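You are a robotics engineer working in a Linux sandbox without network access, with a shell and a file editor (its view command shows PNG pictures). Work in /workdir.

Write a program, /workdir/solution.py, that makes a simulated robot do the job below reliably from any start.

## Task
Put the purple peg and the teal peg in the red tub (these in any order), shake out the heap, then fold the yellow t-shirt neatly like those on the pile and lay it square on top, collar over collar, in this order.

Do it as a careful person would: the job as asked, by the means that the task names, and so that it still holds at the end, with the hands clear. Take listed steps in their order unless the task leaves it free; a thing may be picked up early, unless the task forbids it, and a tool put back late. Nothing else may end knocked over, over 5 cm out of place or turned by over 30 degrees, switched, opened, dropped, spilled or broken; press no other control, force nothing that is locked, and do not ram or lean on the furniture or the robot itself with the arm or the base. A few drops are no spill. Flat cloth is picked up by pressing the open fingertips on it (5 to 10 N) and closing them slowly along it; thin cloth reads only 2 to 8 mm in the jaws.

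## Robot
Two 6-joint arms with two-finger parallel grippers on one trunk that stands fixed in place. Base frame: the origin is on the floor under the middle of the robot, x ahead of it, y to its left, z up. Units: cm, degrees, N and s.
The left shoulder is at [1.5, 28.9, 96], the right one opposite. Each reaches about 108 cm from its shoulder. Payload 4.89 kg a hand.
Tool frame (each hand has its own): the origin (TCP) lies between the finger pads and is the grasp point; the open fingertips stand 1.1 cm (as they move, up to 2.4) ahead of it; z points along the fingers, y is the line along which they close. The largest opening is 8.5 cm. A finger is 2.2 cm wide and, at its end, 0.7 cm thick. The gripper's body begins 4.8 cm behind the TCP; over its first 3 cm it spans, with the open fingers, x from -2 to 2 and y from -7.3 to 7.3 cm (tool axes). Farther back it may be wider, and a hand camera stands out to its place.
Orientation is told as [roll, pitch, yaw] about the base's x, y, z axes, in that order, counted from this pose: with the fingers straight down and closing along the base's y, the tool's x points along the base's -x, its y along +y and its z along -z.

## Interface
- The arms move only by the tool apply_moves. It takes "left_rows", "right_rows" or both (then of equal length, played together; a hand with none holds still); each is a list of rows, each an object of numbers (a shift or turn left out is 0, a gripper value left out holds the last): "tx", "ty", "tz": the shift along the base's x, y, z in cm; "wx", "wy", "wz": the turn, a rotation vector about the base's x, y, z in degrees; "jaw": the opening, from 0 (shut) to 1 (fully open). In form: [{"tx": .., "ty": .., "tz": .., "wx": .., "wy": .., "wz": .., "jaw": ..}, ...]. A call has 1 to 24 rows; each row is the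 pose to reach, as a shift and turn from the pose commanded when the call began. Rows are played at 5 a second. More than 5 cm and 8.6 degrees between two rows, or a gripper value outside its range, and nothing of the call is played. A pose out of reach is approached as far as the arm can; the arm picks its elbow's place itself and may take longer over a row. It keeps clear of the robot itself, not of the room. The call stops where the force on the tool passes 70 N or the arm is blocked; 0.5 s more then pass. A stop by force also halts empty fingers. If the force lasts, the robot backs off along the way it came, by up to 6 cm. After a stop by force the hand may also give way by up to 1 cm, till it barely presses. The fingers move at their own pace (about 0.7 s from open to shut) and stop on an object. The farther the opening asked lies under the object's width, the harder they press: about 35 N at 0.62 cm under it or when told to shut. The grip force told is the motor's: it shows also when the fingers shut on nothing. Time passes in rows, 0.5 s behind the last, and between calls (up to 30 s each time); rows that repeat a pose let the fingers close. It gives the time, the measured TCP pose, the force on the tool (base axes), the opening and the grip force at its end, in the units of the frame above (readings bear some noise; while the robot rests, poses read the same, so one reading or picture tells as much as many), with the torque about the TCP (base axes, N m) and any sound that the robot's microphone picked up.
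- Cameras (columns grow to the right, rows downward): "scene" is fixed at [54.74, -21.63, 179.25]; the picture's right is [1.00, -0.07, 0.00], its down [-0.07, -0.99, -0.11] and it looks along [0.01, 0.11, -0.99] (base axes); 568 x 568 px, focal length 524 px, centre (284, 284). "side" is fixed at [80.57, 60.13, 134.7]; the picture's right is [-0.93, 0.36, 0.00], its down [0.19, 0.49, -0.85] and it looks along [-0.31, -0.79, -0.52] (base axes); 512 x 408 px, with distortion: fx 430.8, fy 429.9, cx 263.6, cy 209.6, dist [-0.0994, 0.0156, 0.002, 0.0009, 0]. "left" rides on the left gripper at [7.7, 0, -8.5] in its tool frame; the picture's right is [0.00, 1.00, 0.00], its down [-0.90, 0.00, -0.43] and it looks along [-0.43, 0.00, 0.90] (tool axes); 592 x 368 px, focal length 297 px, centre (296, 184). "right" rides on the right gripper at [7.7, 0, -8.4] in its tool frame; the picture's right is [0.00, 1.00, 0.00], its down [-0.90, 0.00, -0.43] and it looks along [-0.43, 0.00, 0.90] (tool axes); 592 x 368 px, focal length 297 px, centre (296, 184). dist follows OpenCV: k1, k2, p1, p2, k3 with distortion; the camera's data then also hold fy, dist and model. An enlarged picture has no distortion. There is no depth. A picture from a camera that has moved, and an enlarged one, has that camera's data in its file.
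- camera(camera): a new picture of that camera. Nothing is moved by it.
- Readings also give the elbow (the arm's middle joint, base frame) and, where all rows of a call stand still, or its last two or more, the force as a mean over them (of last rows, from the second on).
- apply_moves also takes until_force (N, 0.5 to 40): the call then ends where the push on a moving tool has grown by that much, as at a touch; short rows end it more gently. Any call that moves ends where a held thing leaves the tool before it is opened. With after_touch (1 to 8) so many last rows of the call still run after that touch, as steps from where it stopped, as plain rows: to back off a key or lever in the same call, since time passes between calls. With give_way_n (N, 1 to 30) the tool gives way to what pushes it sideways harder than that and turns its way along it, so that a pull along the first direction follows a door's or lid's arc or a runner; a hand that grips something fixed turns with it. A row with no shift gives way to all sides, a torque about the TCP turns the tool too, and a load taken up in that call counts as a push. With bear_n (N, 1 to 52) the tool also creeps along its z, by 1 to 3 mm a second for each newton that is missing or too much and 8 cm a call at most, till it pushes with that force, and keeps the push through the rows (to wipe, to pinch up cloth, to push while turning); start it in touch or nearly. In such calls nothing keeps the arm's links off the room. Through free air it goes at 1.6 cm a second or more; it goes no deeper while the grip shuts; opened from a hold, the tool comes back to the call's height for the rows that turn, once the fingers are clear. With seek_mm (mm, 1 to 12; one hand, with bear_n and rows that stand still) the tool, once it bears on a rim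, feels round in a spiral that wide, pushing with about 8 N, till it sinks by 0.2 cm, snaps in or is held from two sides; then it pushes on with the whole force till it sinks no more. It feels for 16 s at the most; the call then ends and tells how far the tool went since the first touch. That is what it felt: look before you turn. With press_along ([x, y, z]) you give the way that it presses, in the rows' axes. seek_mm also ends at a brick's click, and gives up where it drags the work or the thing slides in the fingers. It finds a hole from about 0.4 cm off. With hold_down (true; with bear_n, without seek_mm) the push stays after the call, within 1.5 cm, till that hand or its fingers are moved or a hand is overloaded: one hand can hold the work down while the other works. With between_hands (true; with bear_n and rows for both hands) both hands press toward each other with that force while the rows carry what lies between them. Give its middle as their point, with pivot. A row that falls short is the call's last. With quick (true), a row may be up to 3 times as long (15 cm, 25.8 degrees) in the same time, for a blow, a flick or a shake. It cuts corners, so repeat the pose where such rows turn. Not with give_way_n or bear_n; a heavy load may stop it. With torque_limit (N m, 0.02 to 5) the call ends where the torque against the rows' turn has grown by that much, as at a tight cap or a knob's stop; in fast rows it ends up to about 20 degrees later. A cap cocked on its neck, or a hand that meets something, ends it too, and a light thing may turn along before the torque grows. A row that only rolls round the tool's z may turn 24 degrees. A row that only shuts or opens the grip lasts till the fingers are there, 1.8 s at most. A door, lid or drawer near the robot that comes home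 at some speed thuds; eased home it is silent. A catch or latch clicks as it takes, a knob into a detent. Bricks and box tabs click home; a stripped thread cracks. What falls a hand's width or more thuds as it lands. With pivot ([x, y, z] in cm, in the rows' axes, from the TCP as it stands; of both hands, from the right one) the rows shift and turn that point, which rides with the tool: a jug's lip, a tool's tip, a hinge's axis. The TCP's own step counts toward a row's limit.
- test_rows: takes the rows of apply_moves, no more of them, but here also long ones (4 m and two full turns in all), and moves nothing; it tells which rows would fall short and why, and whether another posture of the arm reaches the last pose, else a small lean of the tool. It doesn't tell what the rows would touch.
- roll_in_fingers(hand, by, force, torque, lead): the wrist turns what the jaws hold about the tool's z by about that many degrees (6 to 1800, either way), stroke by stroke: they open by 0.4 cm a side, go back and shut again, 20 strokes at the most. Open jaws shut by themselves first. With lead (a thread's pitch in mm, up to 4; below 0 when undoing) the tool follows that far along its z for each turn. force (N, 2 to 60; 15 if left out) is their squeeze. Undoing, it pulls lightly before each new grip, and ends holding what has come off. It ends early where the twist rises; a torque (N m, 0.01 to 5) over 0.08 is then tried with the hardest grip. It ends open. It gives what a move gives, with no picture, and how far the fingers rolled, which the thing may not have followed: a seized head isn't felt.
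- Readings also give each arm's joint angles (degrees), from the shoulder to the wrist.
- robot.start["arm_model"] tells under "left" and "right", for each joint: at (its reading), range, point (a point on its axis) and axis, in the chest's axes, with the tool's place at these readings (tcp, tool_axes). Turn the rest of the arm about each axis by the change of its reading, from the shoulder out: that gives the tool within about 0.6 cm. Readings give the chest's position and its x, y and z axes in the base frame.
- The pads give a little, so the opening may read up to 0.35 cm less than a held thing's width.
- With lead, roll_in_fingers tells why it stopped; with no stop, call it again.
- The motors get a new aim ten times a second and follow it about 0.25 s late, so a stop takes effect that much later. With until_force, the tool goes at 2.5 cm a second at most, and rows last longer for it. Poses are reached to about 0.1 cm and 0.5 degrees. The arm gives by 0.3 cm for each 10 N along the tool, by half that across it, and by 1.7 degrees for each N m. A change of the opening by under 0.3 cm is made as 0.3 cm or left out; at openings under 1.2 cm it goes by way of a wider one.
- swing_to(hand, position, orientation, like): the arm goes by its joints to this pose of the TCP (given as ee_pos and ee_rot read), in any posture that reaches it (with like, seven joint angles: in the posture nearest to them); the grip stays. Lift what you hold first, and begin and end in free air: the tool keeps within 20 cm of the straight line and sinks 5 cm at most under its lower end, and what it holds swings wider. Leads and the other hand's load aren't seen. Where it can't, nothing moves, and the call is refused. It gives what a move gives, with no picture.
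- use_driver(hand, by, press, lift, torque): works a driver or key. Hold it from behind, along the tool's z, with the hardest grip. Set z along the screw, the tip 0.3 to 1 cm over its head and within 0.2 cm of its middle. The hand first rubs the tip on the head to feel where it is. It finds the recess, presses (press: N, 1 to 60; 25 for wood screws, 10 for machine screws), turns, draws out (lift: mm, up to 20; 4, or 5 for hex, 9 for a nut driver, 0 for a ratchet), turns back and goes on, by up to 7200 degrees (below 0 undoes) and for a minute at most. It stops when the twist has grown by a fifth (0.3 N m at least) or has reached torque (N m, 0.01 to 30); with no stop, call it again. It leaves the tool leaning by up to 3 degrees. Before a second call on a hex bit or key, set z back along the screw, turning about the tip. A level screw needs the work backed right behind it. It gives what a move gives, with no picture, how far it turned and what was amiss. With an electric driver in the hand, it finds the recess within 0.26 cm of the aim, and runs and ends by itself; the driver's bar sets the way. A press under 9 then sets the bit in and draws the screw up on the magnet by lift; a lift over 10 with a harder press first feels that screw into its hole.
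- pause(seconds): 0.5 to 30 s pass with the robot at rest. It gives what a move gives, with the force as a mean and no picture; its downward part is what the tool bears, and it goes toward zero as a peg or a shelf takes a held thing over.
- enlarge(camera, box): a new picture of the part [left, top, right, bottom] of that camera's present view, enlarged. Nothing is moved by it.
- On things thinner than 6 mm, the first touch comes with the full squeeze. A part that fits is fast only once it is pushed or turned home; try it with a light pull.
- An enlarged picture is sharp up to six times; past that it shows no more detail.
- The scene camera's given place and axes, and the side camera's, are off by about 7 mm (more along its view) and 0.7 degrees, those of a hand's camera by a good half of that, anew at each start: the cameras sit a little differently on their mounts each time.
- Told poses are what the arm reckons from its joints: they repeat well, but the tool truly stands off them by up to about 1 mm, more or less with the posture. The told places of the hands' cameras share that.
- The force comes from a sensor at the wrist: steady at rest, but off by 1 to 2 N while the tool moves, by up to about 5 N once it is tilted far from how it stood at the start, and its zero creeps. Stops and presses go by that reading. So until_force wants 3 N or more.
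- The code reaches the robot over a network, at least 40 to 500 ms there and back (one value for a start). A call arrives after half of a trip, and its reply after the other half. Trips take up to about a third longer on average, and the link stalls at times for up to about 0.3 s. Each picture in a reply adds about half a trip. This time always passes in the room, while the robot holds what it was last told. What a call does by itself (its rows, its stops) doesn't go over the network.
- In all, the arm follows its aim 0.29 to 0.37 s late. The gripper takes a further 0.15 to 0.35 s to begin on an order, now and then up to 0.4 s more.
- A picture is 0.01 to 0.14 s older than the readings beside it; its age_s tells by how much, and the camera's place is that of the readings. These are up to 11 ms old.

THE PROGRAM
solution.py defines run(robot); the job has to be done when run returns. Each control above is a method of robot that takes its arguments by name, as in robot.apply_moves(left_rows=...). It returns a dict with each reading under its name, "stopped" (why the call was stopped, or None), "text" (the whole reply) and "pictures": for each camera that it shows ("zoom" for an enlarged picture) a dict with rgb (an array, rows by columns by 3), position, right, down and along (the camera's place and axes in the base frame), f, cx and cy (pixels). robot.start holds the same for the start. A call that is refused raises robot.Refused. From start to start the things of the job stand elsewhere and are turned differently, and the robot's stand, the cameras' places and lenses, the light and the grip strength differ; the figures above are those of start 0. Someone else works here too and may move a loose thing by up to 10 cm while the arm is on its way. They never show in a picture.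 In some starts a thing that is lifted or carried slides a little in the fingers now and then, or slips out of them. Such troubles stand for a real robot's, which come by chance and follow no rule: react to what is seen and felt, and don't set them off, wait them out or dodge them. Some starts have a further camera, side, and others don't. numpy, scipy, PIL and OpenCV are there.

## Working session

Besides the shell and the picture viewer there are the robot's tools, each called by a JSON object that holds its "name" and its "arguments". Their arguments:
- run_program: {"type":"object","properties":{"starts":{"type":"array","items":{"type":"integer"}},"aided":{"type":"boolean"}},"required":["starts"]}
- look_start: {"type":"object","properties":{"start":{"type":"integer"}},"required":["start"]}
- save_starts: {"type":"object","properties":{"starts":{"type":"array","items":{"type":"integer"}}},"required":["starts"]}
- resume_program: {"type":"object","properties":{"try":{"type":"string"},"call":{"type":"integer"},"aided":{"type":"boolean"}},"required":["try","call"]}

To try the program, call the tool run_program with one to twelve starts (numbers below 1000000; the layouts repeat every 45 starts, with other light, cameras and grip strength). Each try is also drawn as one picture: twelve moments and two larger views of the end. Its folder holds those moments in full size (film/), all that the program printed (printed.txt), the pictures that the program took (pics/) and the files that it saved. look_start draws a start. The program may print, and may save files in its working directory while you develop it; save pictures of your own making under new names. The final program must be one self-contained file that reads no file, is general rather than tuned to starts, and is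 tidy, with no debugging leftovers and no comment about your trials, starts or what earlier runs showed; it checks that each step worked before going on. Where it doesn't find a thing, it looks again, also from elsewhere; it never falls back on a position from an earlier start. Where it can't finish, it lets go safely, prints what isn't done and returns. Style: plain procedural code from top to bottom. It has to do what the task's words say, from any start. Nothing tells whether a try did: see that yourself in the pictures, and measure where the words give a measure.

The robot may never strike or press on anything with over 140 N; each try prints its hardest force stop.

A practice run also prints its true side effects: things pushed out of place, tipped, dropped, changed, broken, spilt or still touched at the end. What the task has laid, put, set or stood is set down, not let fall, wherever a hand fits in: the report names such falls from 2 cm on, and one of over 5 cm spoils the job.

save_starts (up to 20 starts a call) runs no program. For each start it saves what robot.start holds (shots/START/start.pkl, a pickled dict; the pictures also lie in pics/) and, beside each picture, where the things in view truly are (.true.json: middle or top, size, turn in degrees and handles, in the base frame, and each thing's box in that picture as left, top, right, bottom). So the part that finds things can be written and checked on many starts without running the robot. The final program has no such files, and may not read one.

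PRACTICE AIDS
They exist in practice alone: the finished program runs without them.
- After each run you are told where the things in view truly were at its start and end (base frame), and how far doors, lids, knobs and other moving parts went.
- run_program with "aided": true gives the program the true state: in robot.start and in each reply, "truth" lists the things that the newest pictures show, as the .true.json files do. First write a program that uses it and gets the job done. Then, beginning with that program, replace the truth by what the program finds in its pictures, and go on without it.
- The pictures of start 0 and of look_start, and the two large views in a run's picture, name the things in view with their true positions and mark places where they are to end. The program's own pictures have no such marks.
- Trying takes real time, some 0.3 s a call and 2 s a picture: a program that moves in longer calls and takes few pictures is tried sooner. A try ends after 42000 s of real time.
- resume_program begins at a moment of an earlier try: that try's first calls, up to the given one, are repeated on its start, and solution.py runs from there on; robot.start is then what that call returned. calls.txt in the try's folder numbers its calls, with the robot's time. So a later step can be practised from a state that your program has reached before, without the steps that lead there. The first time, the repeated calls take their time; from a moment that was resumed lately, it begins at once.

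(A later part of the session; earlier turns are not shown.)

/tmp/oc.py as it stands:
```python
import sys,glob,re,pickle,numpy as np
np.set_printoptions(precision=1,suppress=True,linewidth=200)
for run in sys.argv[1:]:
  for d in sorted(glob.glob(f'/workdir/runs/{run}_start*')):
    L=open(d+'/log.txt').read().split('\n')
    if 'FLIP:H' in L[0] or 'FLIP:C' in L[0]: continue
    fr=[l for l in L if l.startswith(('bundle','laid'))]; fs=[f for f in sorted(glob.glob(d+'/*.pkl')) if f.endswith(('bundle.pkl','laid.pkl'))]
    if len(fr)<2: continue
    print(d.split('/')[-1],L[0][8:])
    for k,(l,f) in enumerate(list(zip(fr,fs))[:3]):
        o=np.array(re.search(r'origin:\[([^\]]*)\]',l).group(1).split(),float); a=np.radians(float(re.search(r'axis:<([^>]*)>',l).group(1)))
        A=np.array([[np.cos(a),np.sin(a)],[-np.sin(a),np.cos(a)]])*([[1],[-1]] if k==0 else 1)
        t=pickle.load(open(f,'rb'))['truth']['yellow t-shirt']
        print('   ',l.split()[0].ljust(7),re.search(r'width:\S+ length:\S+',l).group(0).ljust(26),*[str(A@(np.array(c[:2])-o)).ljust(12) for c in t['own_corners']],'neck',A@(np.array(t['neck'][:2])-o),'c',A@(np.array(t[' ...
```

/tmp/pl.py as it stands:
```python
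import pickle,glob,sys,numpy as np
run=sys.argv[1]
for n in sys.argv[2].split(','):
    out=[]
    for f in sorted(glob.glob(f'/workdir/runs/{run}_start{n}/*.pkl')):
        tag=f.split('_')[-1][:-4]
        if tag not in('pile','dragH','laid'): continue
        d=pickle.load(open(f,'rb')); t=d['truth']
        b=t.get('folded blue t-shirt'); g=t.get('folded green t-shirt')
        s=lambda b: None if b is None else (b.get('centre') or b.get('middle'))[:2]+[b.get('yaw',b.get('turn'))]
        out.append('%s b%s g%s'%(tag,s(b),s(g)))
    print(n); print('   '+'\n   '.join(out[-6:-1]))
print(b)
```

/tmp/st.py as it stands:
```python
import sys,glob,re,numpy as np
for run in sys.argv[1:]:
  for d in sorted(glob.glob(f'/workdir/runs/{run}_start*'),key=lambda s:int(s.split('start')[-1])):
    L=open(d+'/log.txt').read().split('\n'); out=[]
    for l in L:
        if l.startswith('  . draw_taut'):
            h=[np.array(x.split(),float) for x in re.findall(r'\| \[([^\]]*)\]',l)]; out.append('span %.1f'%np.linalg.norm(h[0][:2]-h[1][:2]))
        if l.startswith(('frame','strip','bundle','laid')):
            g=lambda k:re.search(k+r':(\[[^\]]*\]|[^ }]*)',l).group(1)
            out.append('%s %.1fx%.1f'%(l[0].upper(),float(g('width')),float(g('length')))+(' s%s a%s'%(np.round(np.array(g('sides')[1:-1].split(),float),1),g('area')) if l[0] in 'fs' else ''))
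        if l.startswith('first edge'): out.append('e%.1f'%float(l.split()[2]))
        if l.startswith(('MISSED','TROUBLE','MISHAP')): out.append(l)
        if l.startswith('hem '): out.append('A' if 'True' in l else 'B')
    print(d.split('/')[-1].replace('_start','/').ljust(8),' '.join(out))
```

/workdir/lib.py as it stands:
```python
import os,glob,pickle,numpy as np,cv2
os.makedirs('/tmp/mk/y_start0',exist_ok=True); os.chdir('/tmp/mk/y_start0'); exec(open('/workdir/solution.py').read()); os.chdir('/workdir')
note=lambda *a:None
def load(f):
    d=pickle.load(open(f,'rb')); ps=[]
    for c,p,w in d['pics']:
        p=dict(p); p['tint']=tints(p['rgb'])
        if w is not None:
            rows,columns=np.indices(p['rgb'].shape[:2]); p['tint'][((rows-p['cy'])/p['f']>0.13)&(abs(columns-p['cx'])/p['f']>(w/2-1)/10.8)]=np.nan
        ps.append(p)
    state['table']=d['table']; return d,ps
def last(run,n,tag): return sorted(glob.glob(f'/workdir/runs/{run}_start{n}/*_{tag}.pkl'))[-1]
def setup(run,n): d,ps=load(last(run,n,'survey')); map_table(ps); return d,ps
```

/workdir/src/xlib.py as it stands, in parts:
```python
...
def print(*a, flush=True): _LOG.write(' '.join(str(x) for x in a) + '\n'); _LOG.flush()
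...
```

{"name": "run_program", "arguments": {"starts": [180,183,184,185,188,189,190,192,193,195,198,199], "aided": true}}

```text
start 180: the program ran to its end; ended at 337 s after 147 calls; force stops 0; side effects: none; picture: runs/014_start180/film.png
truly, at the start (base frame, cm): purple peg middle [68.5, -25.4, 74.8], turned 7.0 degrees; red tub top [46.1, 0.0, 74.4], turned 158.0 degrees; teal peg middle [85.9, -29.9, 74.8], turned -168.0 degrees; yellow t-shirt middle [80.9, -4.1, 77.2], its own corners (two of the hem, then the upper outer ends) [[75.6, -10.0, 74.1], [80.1, -4.3, 74.1], [91.3, -7.5, 74.1], [71.6, -2.5, 74.1]], the middle of its top edge [88.4, 0.3, 74.5], 20% lying open; red tub middle [46.1, 0.0, 75.5], turned -22.0 degrees; small washing basket middle [70.2, 26.7, 78.2], turned -132.0 degrees
truly, at the end (base frame, cm): purple peg middle [48.4, 1.2, 75.2], turned -25.0 degrees; red tub top [46.2, 0.1, 74.4], turned 158.0 degrees; teal peg middle [44.0, -0.5, 75.2], turned 157.0 degrees; yellow t-shirt middle [98.9, -44.0, 79.7], its own corners (two of the hem, then the upper outer ends) [[99.7, -32.8, 78.6], [103.6, -37.6, 78.9], [106.9, -40.7, 79.1], [97.8, -40.4, 79.6]], the middle of its top edge [104.0, -33.5, 78.3], 25% lying open; folded blue t-shirt middle [101.1, -43.8, 77.1], turned -37.0 degrees; folded green t-shirt middle [101.3, -42.3, 75.0], turned -40.0 degrees; small washing basket middle [70.2, 26.7, 78.2], turned -132.0 degrees

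start 183: the program ran to its end; ended at 288 s after 141 calls; force stops 0; side effects: none; picture: runs/014_start183/film.png
truly, at the start (base frame, cm): purple peg middle [72.6, -30.4, 74.8], turned -32.0 degrees; red tub top [52.5, 0.8, 74.4], turned 107.0 degrees; teal peg middle [88.3, -33.4, 74.8], turned 13.0 degrees; yellow t-shirt middle [84.4, -7.6, 77.2], its own corners (two of the hem, then the upper outer ends) [[79.2, -13.5, 74.1], [83.6, -7.8, 74.1], [94.8, -11.1, 74.1], [75.1, -6.1, 74.1]], the middle of its top edge [91.9, -3.3, 74.5], 20% lying open; red tub middle [52.5, 0.8, 75.5], turned -73.0 degrees; small washing basket middle [73.9, 23.7, 78.2], turned -135.0 degrees
truly, at the end (base frame, cm): purple peg middle [54.2, -0.6, 75.2], turned -80.0 degrees; red tub top [52.2, 0.8, 74.4], turned 107.0 degrees; teal peg middle [49.9, 1.9, 75.2], turned -75.0 degrees; yellow t-shirt middle [106.9, -51.1, 79.6], its own corners (two of the hem, then the upper outer ends) [[112.4, -45.6, 78.8], [111.4, -47.0, 78.8], [109.0, -50.7, 80.7], [112.1, -48.4, 79.2]], the middle of its top edge [117.1, -44.7, 78.3], 28% lying open; folded blue t-shirt middle [108.4, -49.8, 77.1], turned -54.0 degrees; folded green t-shirt middle [109.3, -49.3, 75.0], turned -56.0 degrees

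start 184: the program ran to its end; ended at 271 s after 132 calls; force stops 0; side effects: none; picture: runs/014_start184/film.png
truly, at the start (base frame, cm): purple peg middle [64.0, -32.4, 74.8], turned -104.0 degrees; red tub top [43.8, -0.8, 74.4], turned 138.0 degrees; teal peg middle [77.9, -44.2, 74.8], turned 47.0 degrees; yellow t-shirt middle [74.7, -12.9, 77.2], its own corners (two of the hem, then the upper outer ends) [[79.9, -7.0, 74.1], [75.5, -12.7, 74.1], [64.3, -9.4, 74.1], [84.0, -14.5, 74.1]], the middle of its top edge [67.2, -17.2, 74.5], 21% lying open; red tub middle [43.8, -0.8, 75.5], turned -42.0 degrees; small washing basket middle [65.1, 21.1, 78.2], turned -134.0 degrees
truly, at the end (base frame, cm): purple peg middle [46.6, -0.4, 75.2], turned 132.0 degrees; red tub top [43.9, -0.7, 74.4], turned 138.0 degrees; teal peg middle [41.6, -0.4, 75.2], turned -41.0 degrees; yellow t-shirt middle [98.7, -56.7, 79.6], its own corners (two of the hem, then the upper outer ends) [[105.7, -52.1, 79.5], [105.1, -53.0, 78.7], [101.8, -49.5, 80.8], [104.3, -59.7, 79.8]], the middle of its top edge [108.8, -51.9, 76.9], 26% lying open; folded blue t-shirt middle [97.2, -57.2, 77.1], turned -63.0 degrees; folded green t-shirt middle [99.6, -55.2, 75.0], turned -60.0 degrees; small washing basket middle [65.1, 21.1, 78.2], turned -134.0 degrees
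truly, parts that move: teal gift box right side turns from 90 (shut) to 0 (open) degrees: 0 at the start, 0 to 0 on the way, 0 at the end; teal gift box right back ear turns from 90 (shut) to 0 (open) degrees: 0 at the start, 0 to 0 on the way, 0 at the end; teal gift box right front ear turns from 90 (shut) to 0 (open) degrees: -0 at the start, -0 to -0 on the way, -0 at the end

start 185: the program ran to its end; ended at 305 s after 145 calls; force stops 0; side effects: none; picture: runs/014_start185/film.png
truly, at the start (base frame, cm): purple peg middle [69.6, -26.7, 74.8], turned -17.0 degrees; red tub top [51.1, -1.4, 74.4], turned 133.0 degrees; teal peg middle [86.2, -32.4, 74.8], turned 127.0 degrees; yellow t-shirt middle [81.8, -5.8, 77.2], its own corners (two of the hem, then the upper outer ends) [[87.0, 0.1, 74.1], [82.5, -5.6, 74.1], [71.3, -2.4, 74.1], [91.1, -7.4, 74.1]], the middle of its top edge [74.2, -10.2, 74.5], 21% lying open; small washing basket middle [73.1, 24.4, 78.2], turned -114.0 degrees; red tub middle [51.1, -1.4, 75.5], turned -47.0 degrees
truly, at the end (base frame, cm): purple peg middle [53.5, -1.8, 75.2], turned -51.0 degrees; red tub top [51.0, -1.5, 74.4], turned 133.0 degrees; teal peg middle [48.5, -1.3, 75.2], turned 133.0 degrees; yellow t-shirt middle [103.3, -47.2, 79.6], its own corners (two of the hem, then the upper outer ends) [[107.0, -39.4, 78.3], [108.4, -42.7, 78.5], [104.3, -40.4, 80.9], [108.7, -46.4, 79.4]], the middle of its top edge [112.4, -39.4, 76.9], 27% lying open; folded blue t-shirt middle [103.1, -48.8, 77.1], turned -48.0 degrees; folded green t-shirt middle [104.1, -45.7, 75.0], turned -45.0 degrees; small washing basket middle [73.1, 24.4, 78.2], turned -114.0 degrees

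start 188: the program ran to its end; ended at 275 s after 130 calls; force stops 0; side effects: none; picture: runs/014_start188/film.png
truly, at the start (base frame, cm): purple peg middle [68.4, -29.6, 74.8], turned -144.0 degrees; red tub top [42.4, -1.0, 74.4], turned 130.0 degrees; teal peg middle [82.3, -36.5, 74.8], turned -79.0 degrees; yellow t-shirt middle [78.2, -9.4, 77.2], its own corners (two of the hem, then the upper outer ends) [[83.5, -3.4, 74.1], [79.0, -9.2, 74.1], [67.8, -5.9, 74.1], [87.5, -10.9, 74.1]], the middle of its top edge [70.7, -13.7, 74.5], 21% lying open; red tub middle [42.4, -1.0, 75.5], turned -50.0 degrees; small washing basket middle [70.2, 24.9, 78.2], turned -137.0 degrees
truly, at the end (base frame, cm): purple peg middle [44.6, -1.4, 75.2], turned 123.0 degrees; red tub top [42.2, -1.1, 74.4], turned 130.0 degrees; teal peg middle [39.6, -0.7, 75.2], turned -51.0 degrees; yellow t-shirt middle [101.0, -48.2, 79.4], its own corners (two of the hem, then the upper outer ends) [[107.1, -42.6, 78.3], [108.7, -45.0, 79.4], [101.6, -41.5, 79.7], [106.8, -48.4, 79.6]], the middle of its top edge [110.5, -43.0, 76.3], 26% lying open; folded blue t-shirt middle [97.0, -48.8, 77.1], turned -54.0 degrees; folded green t-shirt middle [99.0, -45.6, 75.0], turned -46.0 degrees; small washing basket middle [70.2, 24.9, 78.2], turned -137.0 degrees

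start 189: the program ran to its end; ended at 284 s after 131 calls; force stops 0; side effects: none; picture: runs/014_start189/film.png
truly, at the start (base frame, cm): purple peg middle [63.3, -27.7, 74.8], turned -121.0 degrees; red tub top [45.4, -1.8, 74.4], turned 169.0 degrees; teal peg middle [77.2, -33.4, 74.8], turned 112.0 degrees; yellow t-shirt middle [74.7, -5.8, 77.2], its own corners (two of the hem, then the upper outer ends) [[79.9, 0.1, 74.1], [75.5, -5.6, 74.1], [64.3, -2.4, 74.1], [84.0, -7.4, 74.1]], the middle of its top edge [67.2, -10.2, 74.5], 21% lying open; small washing basket middle [66.4, 27.8, 78.2], turned -137.0 degrees; red tub middle [45.4, -1.8, 75.5], turned -11.0 degrees; folded blue t-shirt middle [99.5, -42.5, 77.1], turned -52.0 degrees
truly, at the end (base frame, cm): purple peg middle [47.4, -0.6, 75.2], turned 163.0 degrees; red tub top [45.3, -1.9, 74.4], turned 169.0 degrees; teal peg middle [43.2, -3.2, 75.2], turned 170.0 degrees; yellow t-shirt middle [100.0, -43.1, 79.4], its own corners (two of the hem, then the upper outer ends) [[104.3, -32.7, 78.3], [108.2, -44.9, 78.5], [102.1, -39.2, 79.8], [106.1, -39.8, 79.0]], the middle of its top edge [110.6, -38.2, 76.3], 30% lying open; folded blue t-shirt middle [98.9, -44.1, 77.1], turned -58.0 degrees; folded green t-shirt middle [100.5, -42.1, 75.0], turned -55.0 degrees; small washing basket middle [66.4, 27.8, 78.2], turned -137.0 degrees

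start 190: the program ran to its end; ended at 299 s after 143 calls; force stops 0; side effects: none; picture: runs/014_start190/film.png
truly, at the start (base frame, cm): purple peg middle [78.0, -19.0, 74.8], turned -123.0 degrees; red tub top [59.4, 10.1, 74.4], turned 156.0 degrees; teal peg middle [88.2, -19.8, 74.8], turned 51.0 degrees; yellow t-shirt middle [85.3, 4.8, 77.2], its own corners (two of the hem, then the upper outer ends) [[90.5, 10.7, 74.1], [86.1, 5.0, 74.1], [74.9, 8.2, 74.1], [94.6, 3.2, 74.1]], the middle of its top edge [77.8, 0.4, 74.5], 21% lying open; red tub middle [59.4, 10.1, 75.5], turned -24.0 degrees; small washing basket middle [77.0, 36.1, 78.2], turned -147.0 degrees
truly, at the end (base frame, cm): purple peg middle [60.6, 10.7, 75.2], turned 149.0 degrees; red tub top [58.4, 9.9, 74.4], turned 156.0 degrees; teal peg middle [56.0, 9.0, 75.2], turned -24.0 degrees; yellow t-shirt middle [108.6, -32.3, 79.5], its own corners (two of the hem, then the upper outer ends) [[109.1, -23.8, 79.3], [111.8, -26.2, 78.9], [108.2, -27.1, 79.5], [115.0, -29.6, 80.1]], the middle of its top edge [115.1, -21.8, 78.1], 29% lying open; folded blue t-shirt middle [110.3, -32.6, 77.1], turned -33.0 degrees; folded green t-shirt middle [109.9, -30.0, 75.0], turned -36.0 degrees

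start 192: the program ran to its end; ended at 280 s after 140 calls; force stops 0; side effects: none; picture: runs/014_start192/film.png
truly, at the start (base frame, cm): purple peg middle [70.6, -26.5, 74.8], turned -110.0 degrees; red tub top [48.4, 0.8, 74.4], turned 135.0 degrees; teal peg middle [85.1, -29.5, 74.8], turned 102.0 degrees; yellow t-shirt middle [81.8, -5.8, 77.2], its own corners (two of the hem, then the upper outer ends) [[87.0, 0.1, 74.1], [82.5, -5.6, 74.1], [71.3, -2.4, 74.1], [91.1, -7.4, 74.1]], the middle of its top edge [74.2, -10.2, 74.5], 21% lying open; red tub middle [48.4, 0.8, 75.5], turned -45.0 degrees; small washing basket middle [74.1, 24.9, 78.2], turned -134.0 degrees
truly, at the end (base frame, cm): purple peg middle [50.2, 0.9, 75.2], turned 128.0 degrees; red tub top [47.5, 0.8, 74.4], turned 132.0 degrees; teal peg middle [45.3, 1.2, 75.2], turned 132.0 degrees; yellow t-shirt middle [103.8, -41.4, 79.7], its own corners (two of the hem, then the upper outer ends) [[104.9, -31.6, 78.6], [106.1, -33.3, 78.7], [101.4, -36.4, 80.8], [109.4, -39.1, 79.2]], the middle of its top edge [106.8, -30.2, 78.3], 26% lying open; folded blue t-shirt middle [103.4, -40.9, 77.1], turned -16.0 degrees; folded green t-shirt middle [103.5, -40.1, 75.0], turned -18.0 degrees

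start 193: the program ran to its end; ended at 305 s after 148 calls; force stops 0; side effects: none; picture: runs/014_start193/film.png
truly, at the start (base frame, cm): purple peg middle [65.2, -23.8, 74.8], turned 45.0 degrees; red tub top [50.7, 3.7, 74.4], turned 143.0 degrees; teal peg middle [80.3, -24.3, 74.8], turned -161.0 degrees; yellow t-shirt middle [78.2, -2.3, 77.2], its own corners (two of the hem, then the upper outer ends) [[83.5, 3.6, 74.1], [79.0, -2.1, 74.1], [67.8, 1.2, 74.1], [87.5, -3.8, 74.1]], the middle of its top edge [70.7, -6.6, 74.5], 21% lying open; small washing basket middle [68.9, 33.2, 78.2], turned -134.0 degrees; red tub middle [50.7, 3.7, 75.5], turned -37.0 degrees
truly, at the end (base frame, cm): purple peg middle [51.8, 3.4, 75.2], turned -41.0 degrees; red tub top [50.2, 3.8, 74.4], turned 143.0 degrees; teal peg middle [47.4, 3.7, 75.2], turned 142.0 degrees; yellow t-shirt middle [101.7, -44.4, 79.4], its own corners (two of the hem, then the upper outer ends) [[108.3, -39.7, 78.2], [107.6, -43.6, 78.8], [104.6, -38.6, 80.0], [108.2, -45.6, 79.4]], the middle of its top edge [111.4, -39.6, 75.7], 28% lying open; folded blue t-shirt middle [97.6, -45.0, 77.1], turned -65.0 degrees; folded green t-shirt middle [100.2, -42.7, 75.0], turned -56.0 degrees; small washing basket middle [68.9, 33.2, 78.2], turned -134.0 degrees

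start 195: the program ran to its end; ended at 279 s after 137 calls; force stops 0; side effects: none; picture: runs/014_start195/film.png
truly, at the start (base frame, cm): purple peg middle [67.6, -33.5, 74.8], turned -176.0 degrees; red tub top [45.9, -9.1, 74.4], turned 143.0 degrees; teal peg middle [75.7, -46.5, 74.8], turned -35.0 degrees; yellow t-shirt middle [74.7, -12.9, 77.2], its own corners (two of the hem, then the upper outer ends) [[79.9, -7.0, 74.1], [75.5, -12.7, 74.1], [64.3, -9.4, 74.1], [84.0, -14.5, 74.1]], the middle of its top edge [67.2, -17.2, 74.5], 21% lying open; red tub middle [45.9, -9.1, 75.5], turned -37.0 degrees; small washing basket middle [63.4, 20.3, 78.2], turned -136.0 degrees
truly, at the end (base frame, cm): purple peg middle [47.9, -8.7, 75.2], turned 138.0 degrees; red tub top [45.8, -9.2, 74.4], turned 143.0 degrees; teal peg middle [43.4, -9.5, 75.2], turned -37.0 degrees; yellow t-shirt middle [97.0, -54.7, 79.6], its own corners (two of the hem, then the upper outer ends) [[101.2, -45.4, 78.3], [101.4, -53.0, 78.6], [98.7, -47.1, 80.1], [101.7, -56.8, 79.1]], the middle of its top edge [107.2, -45.9, 78.3], 28% lying open; folded blue t-shirt middle [99.2, -54.3, 77.1], turned -56.0 degrees; folded green t-shirt middle [100.1, -53.6, 75.0], turned -58.0 degrees; small washing basket middle [63.4, 20.3, 78.2], turned -136.0 degrees

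start 198: the program ran to its end; ended at 308 s after 133 calls; force stops 0; side effects: none; picture: runs/014_start198/film.png
truly, at the start (base frame, cm): purple peg middle [71.0, -27.7, 74.8], turned 12.0 degrees; red tub top [43.6, 8.6, 74.4], turned 139.0 degrees; teal peg middle [81.1, -33.3, 74.8], turned -106.0 degrees; yellow t-shirt middle [78.2, -2.3, 77.2], its own corners (two of the hem, then the upper outer ends) [[83.5, 3.6, 74.1], [79.0, -2.1, 74.1], [67.8, 1.2, 74.1], [87.5, -3.8, 74.1]], the middle of its top edge [70.7, -6.6, 74.5], 21% lying open; red tub middle [43.6, 8.6, 75.5], turned -41.0 degrees; small washing basket middle [70.1, 28.2, 78.2], turned -117.0 degrees
truly, at the end (base frame, cm): purple peg middle [46.0, 8.9, 75.2], turned -43.0 degrees; red tub top [43.6, 8.6, 74.4], turned 139.0 degrees; teal peg middle [41.1, 8.7, 75.2], turned 139.0 degrees; yellow t-shirt middle [100.8, -44.5, 79.8], its own corners (two of the hem, then the upper outer ends) [[99.2, -34.2, 77.0], [104.8, -38.1, 79.2], [99.2, -38.9, 80.7], [107.2, -43.2, 79.4]], the middle of its top edge [105.8, -34.5, 76.7], 27% lying open; folded blue t-shirt middle [102.7, -47.3, 77.1], turned -26.0 degrees; folded green t-shirt middle [102.3, -44.4, 75.0], turned -28.0 degrees; small washing basket middle [70.2, 28.3, 78.2], turned -117.0 degrees

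start 199: the program ran to its end; ended at 265 s after 130 calls; force stops 0; side effects: none; picture: runs/014_start199/film.png
truly, at the start (base frame, cm): purple peg middle [64.4, -28.0, 74.8], turned 173.0 degrees; red tub top [43.2, -3.8, 74.4], turned 128.0 degrees; teal peg middle [79.3, -36.1, 74.8], turned 69.0 degrees; yellow t-shirt middle [74.7, -5.8, 77.2], its own corners (two of the hem, then the upper outer ends) [[79.9, 0.1, 74.1], [75.5, -5.6, 74.1], [64.3, -2.4, 74.1], [84.0, -7.4, 74.1]], the middle of its top edge [67.2, -10.2, 74.5], 21% lying open; small washing basket middle [66.7, 26.2, 78.2], turned -124.0 degrees; red tub middle [43.2, -3.8, 75.5], turned -52.0 degrees
truly, at the end (base frame, cm): purple peg middle [46.1, -3.9, 75.2], turned 125.0 degrees; red tub top [43.1, -3.3, 74.4], turned 129.0 degrees; teal peg middle [41.2, -3.1, 75.2], turned -51.0 degrees; yellow t-shirt middle [95.5, -48.7, 79.7], its own corners (two of the hem, then the upper outer ends) [[101.9, -42.6, 78.7], [100.8, -46.5, 78.5], [94.5, -42.1, 79.9], [102.1, -50.5, 79.1]], the middle of its top edge [104.9, -40.6, 78.1], 26% lying open; folded blue t-shirt middle [95.9, -48.2, 77.1], turned -50.0 degrees; folded green t-shirt middle [97.0, -46.4, 75.0], turned -50.0 degrees; small washing basket middle [66.7, 26.2, 78.2], turned -124.0 degrees
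```

```bash
cd /workdir; python3 /tmp/st.py 014 | cut -c1-250; python3 score.py 014; python3 /tmp/pl.py 014
```

```text
014/180  MISHAP stopped in row 8 (right hand): the held thing left the tool; the commanded pose is now the measured one span 39.7 B span 27.8 F 31.7x42.2 s[18.5 20.2] a1381 e8.3 S 14.7x42.1 s[7.7 8.2] a640.4 B 15.6x21.0 B 16.0x23.1 L 16.0x21.1
014/183  MISHAP the peg is not in the fingers span 40.0 B span 28.7 F 31.3x41.8 s[19.7 20.3] a1355 e6.4 S 14.0x41.6 s[ 7.7 10.3] a631.6 B 16.7x21.1 B 16.6x22.9 L 16.8x21.7
014/184  span 38.1 A span 28.8 F 30.7x42.8 s[23.7 22. ] a1409 e7.7 S 14.2x43.0 s[9.2 7.6] a647 B 16.1x20.8 B 16.6x22.1 L 16.2x19.2
014/185  MISHAP the peg is not in the fingers span 38.3 A span 29.1 F 30.5x41.7 s[23.2 21.3] a1337 e7.1 S 14.3x41.5 s[8.7 8.6] a639.8 B 17.3x21.5 B 17.7x23.7 L 16.9x20.3
014/188  span 38.5 A span 26.9 F 30.6x40.7 s[24.  23.3] a1359 e7.8 S 15.8x42.2 s[8.3 9. ] a689.6 B 17.2x21.0 B 17.8x22.1 L 17.3x20.5
014/189  span 37.8 A span 27.1 F 29.6x43.7 s[22.8 20. ] a1353 e8.1 S 15.4x43.7 s[8.8 9.1] a696.9 B 17.5x21.5 B 19.5x23.8 L 20.7x22.4
014/190  MISHAP the peg is not in the fingers span 38.6 A span 27.4 F 30.9x42.7 s[23.3 23.7] a1429 e8.0 S 15.4x42.4 s[8.4 9.3] a685.5 B 17.0x21.5 B 17.3x22.6 L 18.9x21.7
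014/192  MISHAP the peg is not in the fingers span 39.0 A span 28.8 F 30.2x43.0 s[23.4 21.1] a1371 e8.0 S 14.6x42.7 s[8.4 7.9] a651.3 B 16.5x20.2 B 16.6x20.9 L 16.9x21.4
014/193  MISHAP stopped in row 10 (right hand): the held thing left the tool; the commanded pose is now the measured one span 38.4 A span 29.7 F 30.9x43.5 s[23.7 22. ] a1423 e8.2 S 15.1x43.6 s[8.5 9.5] a691.8 B 17.5x21.9 B 17.9x24.4 L 17.9x21.2
014/195  span 38.2 A span 28.4 F 30.3x42.2 s[23.2 22.1] a1369 e7.4 S 15.1x42.2 s[8.4 8.5] a660.4 B 16.6x21.0 B 17.0x23.4 L 17.3x22.7
014/198  span 38.9 A span 28.0 F 29.7x40.9 s[23.9 22.1] a1330 e9.2 S 15.1x41.2 s[8.7 8.6] a649.7 B 17.1x20.2 B 17.2x23.3 L 18.1x21.1
014/199  span 38.8 A span 26.8 F 29.8x43.0 s[23.7 22.1] a1374 e7.5 S 13.3x43.0 s[7.6 8.3] a612.2 B 15.6x20.7 B 16.3x22.2 L 16.0x21.1
014 180  18.5x22.2 f-0.0 c-0.7 l+2.3 r-2.8 fill0.80 own 17.7x21.6 a+5 fill 0.84 out 1.5 neck [10.   3.9] (0.1, 4.2) seen pile off [-0.3 -0.1] 0.2
014 183  19.5x22.4 f+1.2 c-1.7 l+0.9 r-0.3 fill0.83 own 18.7x22.0 a+2 fill 0.86 out 1.6 neck [10.  -1.1] (0.1, 3.9) seen pile off [-1.  -0.2] 0.5
014 184  17.6x20.6 f-1.3 c-1.0 l-1.7 r+0.3 fill0.84 own 17.2x20.4 a-4 fill 0.84 out 1.2 neck [10.2 -2.2] (-1.3, 3.6) seen pile off [-0.3  0.1] 0.5
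014 185  19.4x21.8 f-0.1 c-1.0 l-0.2 r+0.7 fill0.82 own 19.3x21.3 a+5 fill 0.82 out 1.5 neck [11.2 -1.7] (-1.3, 4.0) seen pile off [-0.8 -0.2] 0.7
014 188  18.7x23.4 f+0.3 c+0.2 l-2.8 r+2.6 fill0.76 own 18.8x20.9 a-12 fill 0.82 out 1.9 neck [10.7 -6.3] (-1.9, 3.2) seen pile off [-0.7  0. ] 0.4
014 189  21.7x24.1 f+0.2 c+1.0 l-0.2 r+3.0 fill0.82 own 22.2x22.2 a-7 fill 0.86 out 1.5 neck [11.4 -3.4] (-1.9, 4.4) seen pile off [-0.4 -0.5] 0.8
014 190  21.1x24.6 f+1.0 c+0.8 l+1.6 r+0.7 fill0.77 own 20.3x22.5 a+9 fill 0.85 out 2.2 neck [10.8  1. ] (-0.1, 3.8) seen pile off [-0.4 -0.8] 0.4
014 192  18.9x22.2 f-1.0 c+0.2 l-0.6 r+0.6 fill0.84 own 17.7x22.5 a+5 fill 0.86 out 1.3 neck [11.2 -0.3] (0.1, 4.2) seen pile off [-0.3 -0.2] 1.0
014 193  19.5x24.4 f-0.1 c+1.6 l-2.6 r+3.2 fill0.72 own 19.5x21.6 a-12 fill 0.80 out 2.1 neck [11.5 -4.7] (-2.5, 3.8) seen pile off [-0.4 -0.2] 1.0
014 195  19.2x25.0 f+1.1 c+1.0 l+1.2 r-0.9 fill0.81 own 18.6x24.2 a+11 fill 0.84 out 1.9 neck [11.2  2.3] (0.1, 4.1) seen pile off [-0.6 -0.2] 1.7
014 198  20.1x22.5 f-0.7 c+0.3 l+1.9 r-0.7 fill0.81 own 19.9x22.1 a-0 fill 0.82 out 1.5 neck [10.8  0.9] (-1.5, 4.1) seen pile off [-0.2 -0.6] 0.7
014 199  17.1x21.9 f-1.0 c-0.0 l-1.7 r-0.1 fill0.89 own 16.8x21.6 a+2 fill 0.89 out 1.3 neck [10.6 -1. ] (-0.1, 3.8) seen pile off [-0.2 -0.2] 0.9Traceback (most recent call last):
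  File "/tmp/pl.py", line 3, in <module>
    for n in sys.argv[2].split(','):
             ~~~~~~~~^^^
IndexError: list index out of range
```

View /workdir/pics/m.png

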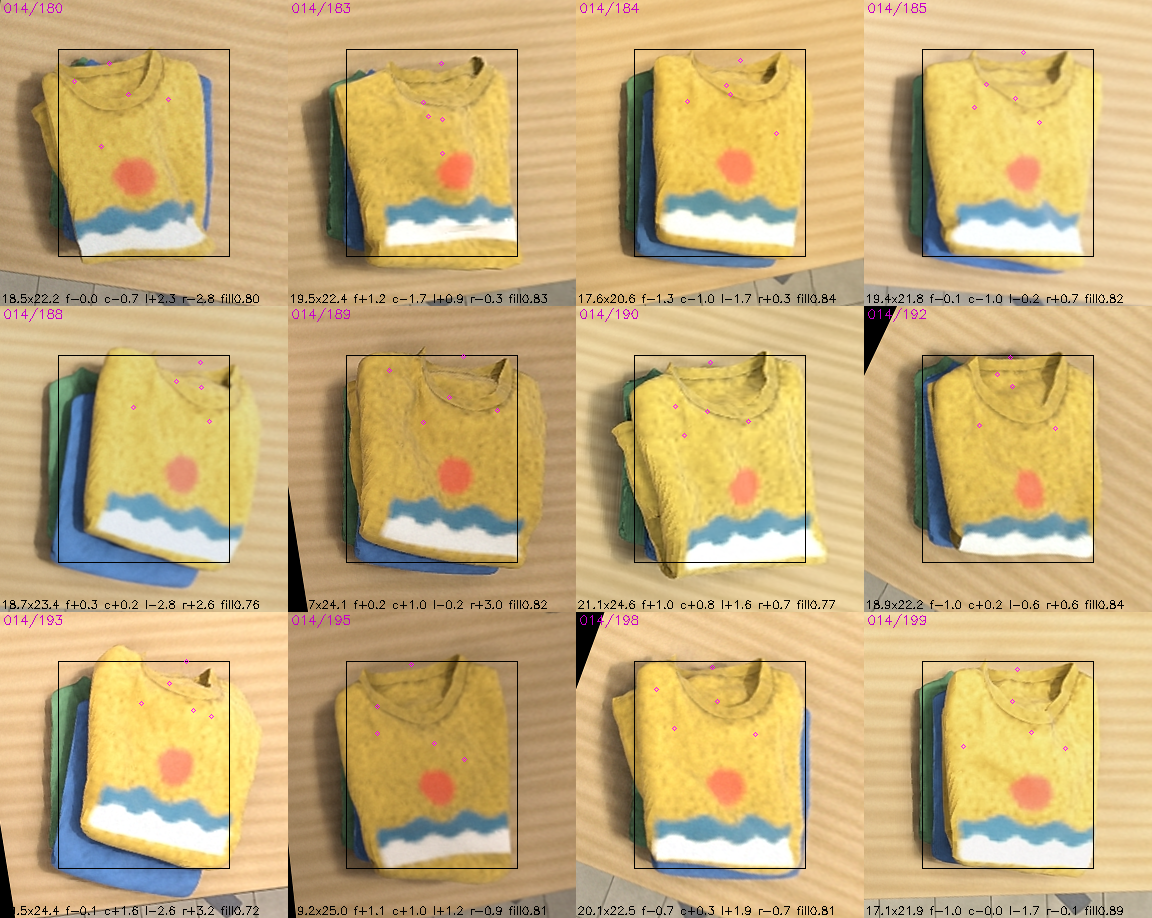

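```bash
cd /workdir; cat > /tmp/pl2.py <<'E'
import sys,glob,pickle,re,numpy as np
np.set_printoptions(precision=1,suppress=True,linewidth=200)
for run in sys.argv[1:]:
  for d in sorted(glob.glob(f'/workdir/runs/{run}_start*'),key=lambda s:int(s.split('start')[-1])):
    fl=sorted(glob.glob(d+'/*_laid.pkl'))
    if not fl: continue
    L=open(d+'/log.txt').read().split('\n')
    a=pickle.load(open(sorted(glob.glob(d+'/*_pile.pkl'))[-1],'rb'))['truth']; b=pickle.load(open(fl[0],'rb'))['truth']
    out=[]
    y=np.radians(a['folded blue t-shirt']['yaw']+90); A=np.array([[np.cos(y),np.sin(y)],[-np.sin(y),np.cos(y)]])
    for k in ('folded blue t-shirt','folded green t-shirt'):
        if k in a and k in b: out.append('%s %s %+d'%(k[7],A@(np.array(b[k]['centre'][:2])-a[k]['centre'][:2]),b[k]['yaw']-a[k]['yaw']))
    g=lambda key:[l for l in L if l.startswith(key)][-1]
    print(d.split('/')[-1].replace('_start','/'),'ax%3d'%np.degrees(y),*[o.ljust(20) for o in out],'g-b',A@(np.array(a['folded green t-shirt']['centre'][:2])-a['folded blue t-shirt']['centre'][:2]),re.sub(r'[A-Z_]{5,}:','',L[0][8:]).ljust(28),'|',g('path miss'),'real',re.findall(r'real (\d+)',' '.join(L))[-1])
E
python3 /tmp/pl2.py 012 013 014; python3 /tmp/oc.py 014
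```

```text
012/91 ax 44 b [-3.3 -1.1] -10    g [-0.8 -0.6] -3     g-b [1.1 0.2] {40 2.5 PAT:True 3}          | path miss 0.7967 slant 32.27 6.585 reach 100.1 real 6385
012/92 ax 57 b [0. 0.] +0         g [0. 0.] +0         g-b [1.3 1. ] {0 4.5 PAT:True 6}           | path miss 0.5672 slant 26.43 17.11 reach 102 real 6689
012/93 ax 36 b [-0.4 -0.4] -1     g [0. 0.] -1         g-b [ 1.  -0.2] {40 4.5 PAT:True 3}          | path miss 4.777 slant 39.88 30.63 reach 105.5 real 6736
012/96 ax 44 b [-20.2  -1.5] -45  g [-5.3 -2.2] -12    g-b [1.  0.2] {40 2.5 PAT:True 6}          | path miss 0.7476 slant 35.04 9.024 reach 101.3 real 6260
012/100 ax 61 b [-0.6 -0.4] +1     g [0. 0.] +0         g-b [0.9 1.1] {0 2.5 PAT:True 6}           | path miss 2.321 slant 33.38 13.16 reach 105.5 real 7029
012/101 ax 36 b [-6.6 -6.1] -19    g [-1.3 -1.9] -3     g-b [ 1.  -0.1] {40 2.5 PAT:True 3}          | path miss 13.78 slant 55.93 54.97 reach 105.5 real 6418
012/104 ax 23 b [0. 0.] +0         g [0. 0.] +0         g-b [0.6 0.7] {0 4.5 PAT:True 3}           | path miss 0.9548 slant 33.84 32.19 reach 105.2 real 6512
012/107 ax 57 b [-1.8 -1.2] -3     g [-0.7 -0.4] -1     g-b [1.3 1. ] {40 4.5 PAT:True 6}          | path miss 0.6596 slant 28.48 14.37 reach 95.16 real 5840
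013/135 ax 53 b [-0.1 -0.1] +0     g [0. 0.] +0         g-b [1.3 0.7] {FLIP:H 6 90 0.5}            | path miss 0.812 slant 36.24 11.66 reach 96.77 real 8793
013/136 ax 44 b [0. 0.] +0         g [0. 0.] +0         g-b [1.1 0.2] {FLIP:H 10 40 0.5}           | path miss 0.9899 slant 32.82 16.8 reach 97.44 real 8931
013/137 ax 57 b [0. 0.] +0         g [0. 0.] +0         g-b [1.3 1. ] {FLIP:F 14 40 1.2}           | path miss 0.6248 slant 26.27 14.56 reach 103.3 real 8723
013/138 ax 36 b [-0.1 -0.1] +0     g [0. 0.] +0         g-b [ 1.  -0.2] {FLIP:H 14 90 0.5 5.5}       | path miss 1.826 slant 35.45 33.96 reach 105.5 real 8562
013/139 ax 33 b [0. 0.] +0         g [0. 0.] +0         g-b [0.9 0.1] {FLIP:C 10 0 1.2}            | path miss 1.081 slant 42.75 11.25 reach 95.06 real 7392
013/141 ax 44 b [-0.1 -0.1] +0     g [-0.1 -0.1] +0     g-b [1.  0.2] {FLIP:F 14 0 1.2}            | path miss 0.68 slant 27.99 14.6 reach 99.93 real 7806
013/142 ax 44 b [0. 0.] +0         g [0. 0.] +0         g-b [1.1 0.2] {FLIP:H 20 40 0.5}           | path miss 0.951 slant 33.93 16.11 reach 92.93 real 8840
013/144 ax 38 b [0. 0.] +0         g [0. 0.] +0         g-b [ 1.1 -0.2] {FLIP:F 6 0 1.2}             | path miss 0.9692 slant 30.96 29.49 reach 99.54 real 7957
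013/145 ax 56 b [0. 0.] +0         g [0. 0.] +0         g-b [1.1 1.4] {FLIP:H 10 0 0.5}            | path miss 4.415 slant 53.46 24.97 reach 105.5 real 8280
013/146 ax 36 b [0. 0.] +0         g [0. 0.] +0         g-b [ 1.  -0.1] {FLIP:H 10 90 0.5 6.5}       | path miss 5.068 slant 48.51 46.93 reach 105.5 real 8146
013/152 ax 57 b [0. 0.] +0         g [0. 0.] +0         g-b [1.3 1. ] {FLIP:C 14 90 1.2}           | path miss 0.9753 slant 37.36 10.16 reach 93.35 real 7846
014/180 ax 53 b [0. 0.] +0         g [0. 0.] +0         g-b [1.3 0.7] {-0.3 0.8 3 4.2 22 0.9}      | path miss 0.7094 slant 28.15 21.19 reach 99.45 real 10040
014/183 ax 36 b [-0.1 -0.1] +0     g [0. 0.] +0         g-b [ 1.  -0.2] {-1.1 1.4 7 4.2}             | path miss 8.28 slant 50.71 39.62 reach 105.5 real 9839
014/184 ax 33 b [-2.4 -0.4] -6     g [-0.2 -0.1] +0     g-b [0.9 0.1] {-0.3 2 3 5.2 3.9 1}         | path miss 1.555 slant 41.49 20.12 reach 104.6 real 8907
014/185 ax 49 b [-2.  -0.8] -7     g [-0.3 -0.1] -1     g-b [1.2 0.6] {-1.1 2 7 5.2 22 0.9}        | path miss 1.218 slant 38.57 28.7 reach 103.9 real 10114
014/188 ax 47 b [-2.8 -0.4] -11    g [-0.1 -0.1] +0     g-b [1.  0.4] {-0.3 0.8 7 4.2 3.9 1}       | path miss 1.299 slant 41.5 24.01 reach 99.74 real 9851
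014/189 ax 38 b [-1.5 -0.9] -6     g [-0.1 -0.1] +0     g-b [ 1.1 -0.2] {-1.1 0.8 7 5.2}             | path miss 0.844 slant 38.2 3.279 reach 101.1 real 8910
014/190 ax 57 b [-0.9 -0.8] +0     g [-0.2 -0. ] +0     g-b [1.3 1. ] {-0.3 1.4 3 4.2}             | path miss 5.396 slant 32.54 27.01 reach 105.5 real 9866
014/192 ax 74 b [0. 0.] +0         g [0. 0.] +0         g-b [0.8 0.1] {-1.1 1.4 3 5.2 1.35}        | path miss 0.3973 slant 19.92 1.452 reach 101.3 real 9109
014/193 ax 38 b [-2.6 -0.5] -13    g [-0.1 -0. ] -1     g-b [ 1.  -0.2] {-0.3 2 7 4.2 1.35}          | path miss 0.8769 slant 35.17 9.85 reach 101.7 real 9701
014/195 ax 34 b [-0.1 -0.2] +0     g [0. 0.] +0         g-b [ 1.  -0.1] {-1.1 0.8 3 4.2 3.9 1}       | path miss 1.501 slant 37.21 23.2 reach 102.5 real 8518
014/198 ax 66 b [-2.2 -1.5] -2     g [-0.8 -0.5] -1     g-b [1.1 0.5] {-0.3 1.4 7 5.2 22 0.9}      | path miss 0.504 slant 23.5 3.965 reach 99.74 real 10624
014/199 ax 43 b [-1.1 -0.5] -3     g [-0.1 -0. ] -1     g-b [1.1 0.1] {-1.1 2 3 4.2}               | path miss 0.8409 slant 36.01 14.66 reach 97.96 real 9001
014_start180 {WIDTH_MARGIN:-0.3 TAPER:0.8 FLIP_DRAG:3 HEM_OPENING:4.2 CORNER_TILT:22 CORNER_FOLLOW:0.9}
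    bundle  width:15.62 length:20.98   [20.3  0.1]  [16.9 -2.2]  [16.  -5.1]  [11.9  1.4]  neck [20.9  1.5] c [ 9.9 -0.3]
    bundle  width:15.99 length:23.12   [18.3  2.3]  [16.3 -2.2]  [15.4 -5.9]  [12.1  2.1]  neck [22.4  1.2] c [ 9.9 -0.1]
    laid    width:16.03 length:21.07   [20.  4.]    [17.5 -1.7]  [16.3 -6. ]  [12.4  2.2]  neck [21.3 -0.1] c [ 9.7 -0.4]
014_start183 {WIDTH_MARGIN:-1.1 TAPER:1.4 FLIP_DRAG:7 HEM_OPENING:4.2}
    bundle  width:16.67 length:21.06   [17.9 -2.4]  [17.2  0.8]  [11.4 -0.8]  [15.2 -2.4]  neck [21.4 -2.1] c [10.1 -0.4]
    bundle  width:16.62 length:22.85   [16.6  0.3]  [14.9  0.2]  [12.3 -1.6]  [14.8 -2. ]  neck [22.5 -2.4] c [ 9.8 -0.5]
    laid    width:16.84 length:21.73   [18.4 -0.1]  [16.7 -0.4]  [12.4 -1.4]  [16.3 -1.9]  neck [22.4 -2.6] c [10.6 -0.3]
014_start184 {WIDTH_MARGIN:-0.3 TAPER:2 FLIP_DRAG:3 HEM_OPENING:5.2 CORNER_OPENING:3.9 CORNER_FOLLOW:1}
    bundle  width:16.07 length:20.78   [19.1 -1.4]  [18.2  0.2]  [13.8  4.5]  [12.6 -5.6]  neck [21.3  0.2] c [ 9.6 -0. ]
    bundle  width:16.58 length:22.09   [16.3  0.4]  [14.9 -0.5]  [15.7  4.6]  [12.1 -5.5]  neck [22.  -0.2] c [9.1 0.1]
    laid    width:16.19 length:19.23   [17.1  0.5]  [16.2 -0. ]  [15.   4.6]  [12.2 -5.5]  neck [19.9 -0.9] c [ 8.8 -0.1]
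014_start185 {WIDTH_MARGIN:-1.1 TAPER:2 FLIP_DRAG:7 HEM_OPENING:5.2 CORNER_TILT:22 CORNER_FOLLOW:0.9}
    bundle  width:17.31 length:21.54   [19.5 -0.3]  [16.  -0.7]  [14.1  4.6]  [13.1 -4.3]  neck [22.2 -1.1] c [ 9.9 -0.5]
    bundle  width:17.74 length:23.69   [15.9  2.3]  [16.2 -1.6]  [16.8  3.4]  [14.4 -3.9]  neck [23.9 -1.5] c [10.7 -0.4]
    laid    width:16.87 length:20.29   [18.6  2.5]  [17.1 -0.7]  [16.1  3.9]  [14.5 -3.4]  neck [22.2 -1.5] c [10.3  0.1]
014_start188 {WIDTH_MARGIN:-0.3 TAPER:0.8 FLIP_DRAG:7 HEM_OPENING:4.2 CORNER_OPENING:3.9 CORNER_FOLLOW:1}
    bundle  width:17.17 length:21.01   [17.1 -0.4]  [17.8 -2.4]  [11.1  4.7]  [12.9 -4.5]  neck [21.6 -1.7] c [ 9.7 -0.3]
    bundle  width:17.76 length:22.1    [16.6  0.7]  [17.7 -2.7]  [14.3  4.8]  [14.2 -3.9]  neck [22.3 -1.1] c [ 9.9 -0.4]
    laid    width:17.29 length:20.48   [19.4 -0.6]  [18.9 -3.4]  [16.3  4.1]  [15.1 -4.5]  neck [21.6 -3.2] c [11.2 -0.2]
014_start189 {WIDTH_MARGIN:-1.1 TAPER:0.8 FLIP_DRAG:7 HEM_OPENING:5.2}
    bundle  width:17.48 length:21.46   [18.1 -0.7]  [16.5 -2.8]  [12.7  2.9]  [13.7 -3.3]  neck [22.1 -0.2] c [9.7 0.1]
    bundle  width:19.48 length:23.78   [17.5  4. ]  [14.8 -6.9]  [14.7  2.1]  [14.8 -2.1]  neck [23.7 -1. ] c [10.3  0.1]
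    laid    width:20.66 length:22.42   [20.6  6.4]  [16.3 -5.6]  [14.9  2.6]  [17.7 -0.3]  neck [22.3 -1.8] c [10.9  0.8]
014_start190 {WIDTH_MARGIN:-0.3 TAPER:1.4 FLIP_DRAG:3 HEM_OPENING:4.2}
    bundle  width:17.04 length:21.47   [18.2 -0.2]  [18.  -0.8]  [13.4  2.2]  [13.8 -5.8]  neck [22.1  0.1] c [ 9.9 -0.1]
    bundle  width:17.26 length:22.63   [14.9  1.7]  [14.3 -0.7]  [14.1  2.5]  [12.4 -5. ]  neck [22.5  0.1] c [ 9.3 -0. ]
    laid    width:18.95 length:21.68   [17.7  3.3]  [16.6 -0.1]  [14.3  2.8]  [14.7 -4.4]  neck [21.9 -1.5] c [9.7 0.4]
014_start192 {WIDTH_MARGIN:-1.1 TAPER:1.4 FLIP_DRAG:3 HEM_OPENING:5.2 CORNER_FOLLOW:1.35}
    bundle  width:16.48 length:20.18   [19.6 -0. ]  [17.1 -1.2]  [12.1  3.6]  [11.5 -5.4]  neck [20.4  0.3] c [ 9.2 -0.2]
    bundle  width:16.64 length:20.95   [18.1  0.5]  [16.  -3.1]  [13.8  3.3]  [12.3 -4.8]  neck [20.9 -0.3] c [ 9.3 -0.3]
    laid    width:16.87 length:21.45   [19.8  0.8]  [18.3 -0.7]  [14.5  3.5]  [13.1 -4.8]  neck [21.5 -0.9] c [10.   0.4]
014_start193 {WIDTH_MARGIN:-0.3 TAPER:2 FLIP_DRAG:7 HEM_OPENING:4.2 CORNER_FOLLOW:1.35}
    bundle  width:17.52 length:21.91   [18.2 -2.4]  [16.7 -3.7]  [14.5  3.2]  [14.1 -5.2]  neck [22.6 -0.5] c [10.3 -0.5]
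    bundle  width:17.87 length:24.39   [17.2 -0.3]  [15.7 -2.9]  [16.7  3.2]  [15.4 -4.9]  neck [24.2 -0.6] c [11.1 -0.3]
    laid    width:17.88 length:21.23   [19.   0.8]  [16.3 -2.2]  [16.4  3.6]  [15.8 -4.2]  neck [21.7 -0.8] c [10.9  0.3]
014_start195 {WIDTH_MARGIN:-1.1 TAPER:0.8 FLIP_DRAG:3 HEM_OPENING:4.2 CORNER_OPENING:3.9 CORNER_FOLLOW:1}
    bundle  width:16.58 length:21.01   [19.4  0.7]  [16.1 -1.3]  [13.2  5.2]  [12.4 -4.6]  neck [21.7  0.4] c [ 9.3 -0.1]
    bundle  width:16.99 length:23.44   [17.2  3.7]  [13.5 -1.8]  [15.7  4.7]  [11.3 -4.5]  neck [23.6  1.1] c [9.6 0.3]
    laid    width:17.33 length:22.66   [19.   4.5]  [14.2 -1.4]  [16.   4.8]  [12.  -4.5]  neck [23.2  0.2] c [9.8 0.2]
014_start198 {WIDTH_MARGIN:-0.3 TAPER:1.4 FLIP_DRAG:7 HEM_OPENING:5.2 CORNER_TILT:22 CORNER_FOLLOW:0.9}
    bundle  width:17.06 length:20.23   [17.5  0.6]  [17.2 -1.2]  [12.7  4.3]  [10.8 -5.8]  neck [20.7  1.8] c [8.9 0.4]
    bundle  width:17.18 length:23.29   [15.7  3.4]  [16.4 -2.5]  [14.7  4.3]  [13.  -5.5]  neck [23.1  0.7] c [9.9 0.7]
    laid    width:18.1 length:21.11    [19.4  5. ]  [17.3 -1.5]  [14.9  3.7]  [13.1 -5.2]  neck [21.  -1.4] c [10.   0.5]
014_start199 {WIDTH_MARGIN:-1.1 TAPER:2 FLIP_DRAG:3 HEM_OPENING:4.2}
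    bundle  width:15.62 length:20.74   [18.5 -2.6]  [15.1 -1.5]  [12.   5.7]  [11.6 -6.3]  neck [21.3  0.4] c [ 9.3 -0.1]
    bundle  width:16.31 length:22.22   [16.3 -0.3]  [12.9 -3. ]  [13.1  5.8]  [11.1 -5.9]  neck [22.3  0.5] c [8.8 0.3]
    laid    width:15.99 length:21.15   [17.5  0.3]  [14.  -1.8]  [12.4  5.7]  [12.2 -5.6]  neck [21.  -0.3] c [8.6 0.2]
```

```bash
cd /workdir; ls runs/014_start190 runs/014_start190/film | head -70; python3 view.py 4 0.8 raw laid 014 180,183,184,185,188,189 
```

```text
runs/014_start190:
01_survey.pkl
02_peg.pkl
03_pegs.pkl
04_peg.pkl
05_tub.pkl
06_peg.pkl
07_tub.pkl
08_pegs.pkl
09_pile.pkl
10_pile.pkl
11_heap.pkl
12_site.png
13_lay1.pkl
14_site.png
15_lay2.pkl
16_side.pkl
17_side.pkl
18_bundle.pkl
19_site.png
20_pile.pkl
21_bundle.pkl
22_laid.pkl
calls.txt
film
film.png
log.txt
pics
printed.txt
solution.py

runs/014_start190/film:
00_0s.png
01_20s.png
02_38s.png
03_56s.png
04_73s.png
05_95s.png
06_118s.png
07_141s.png
08_172s.png
09_208s.png
10_254s.png
11_299s.png
```

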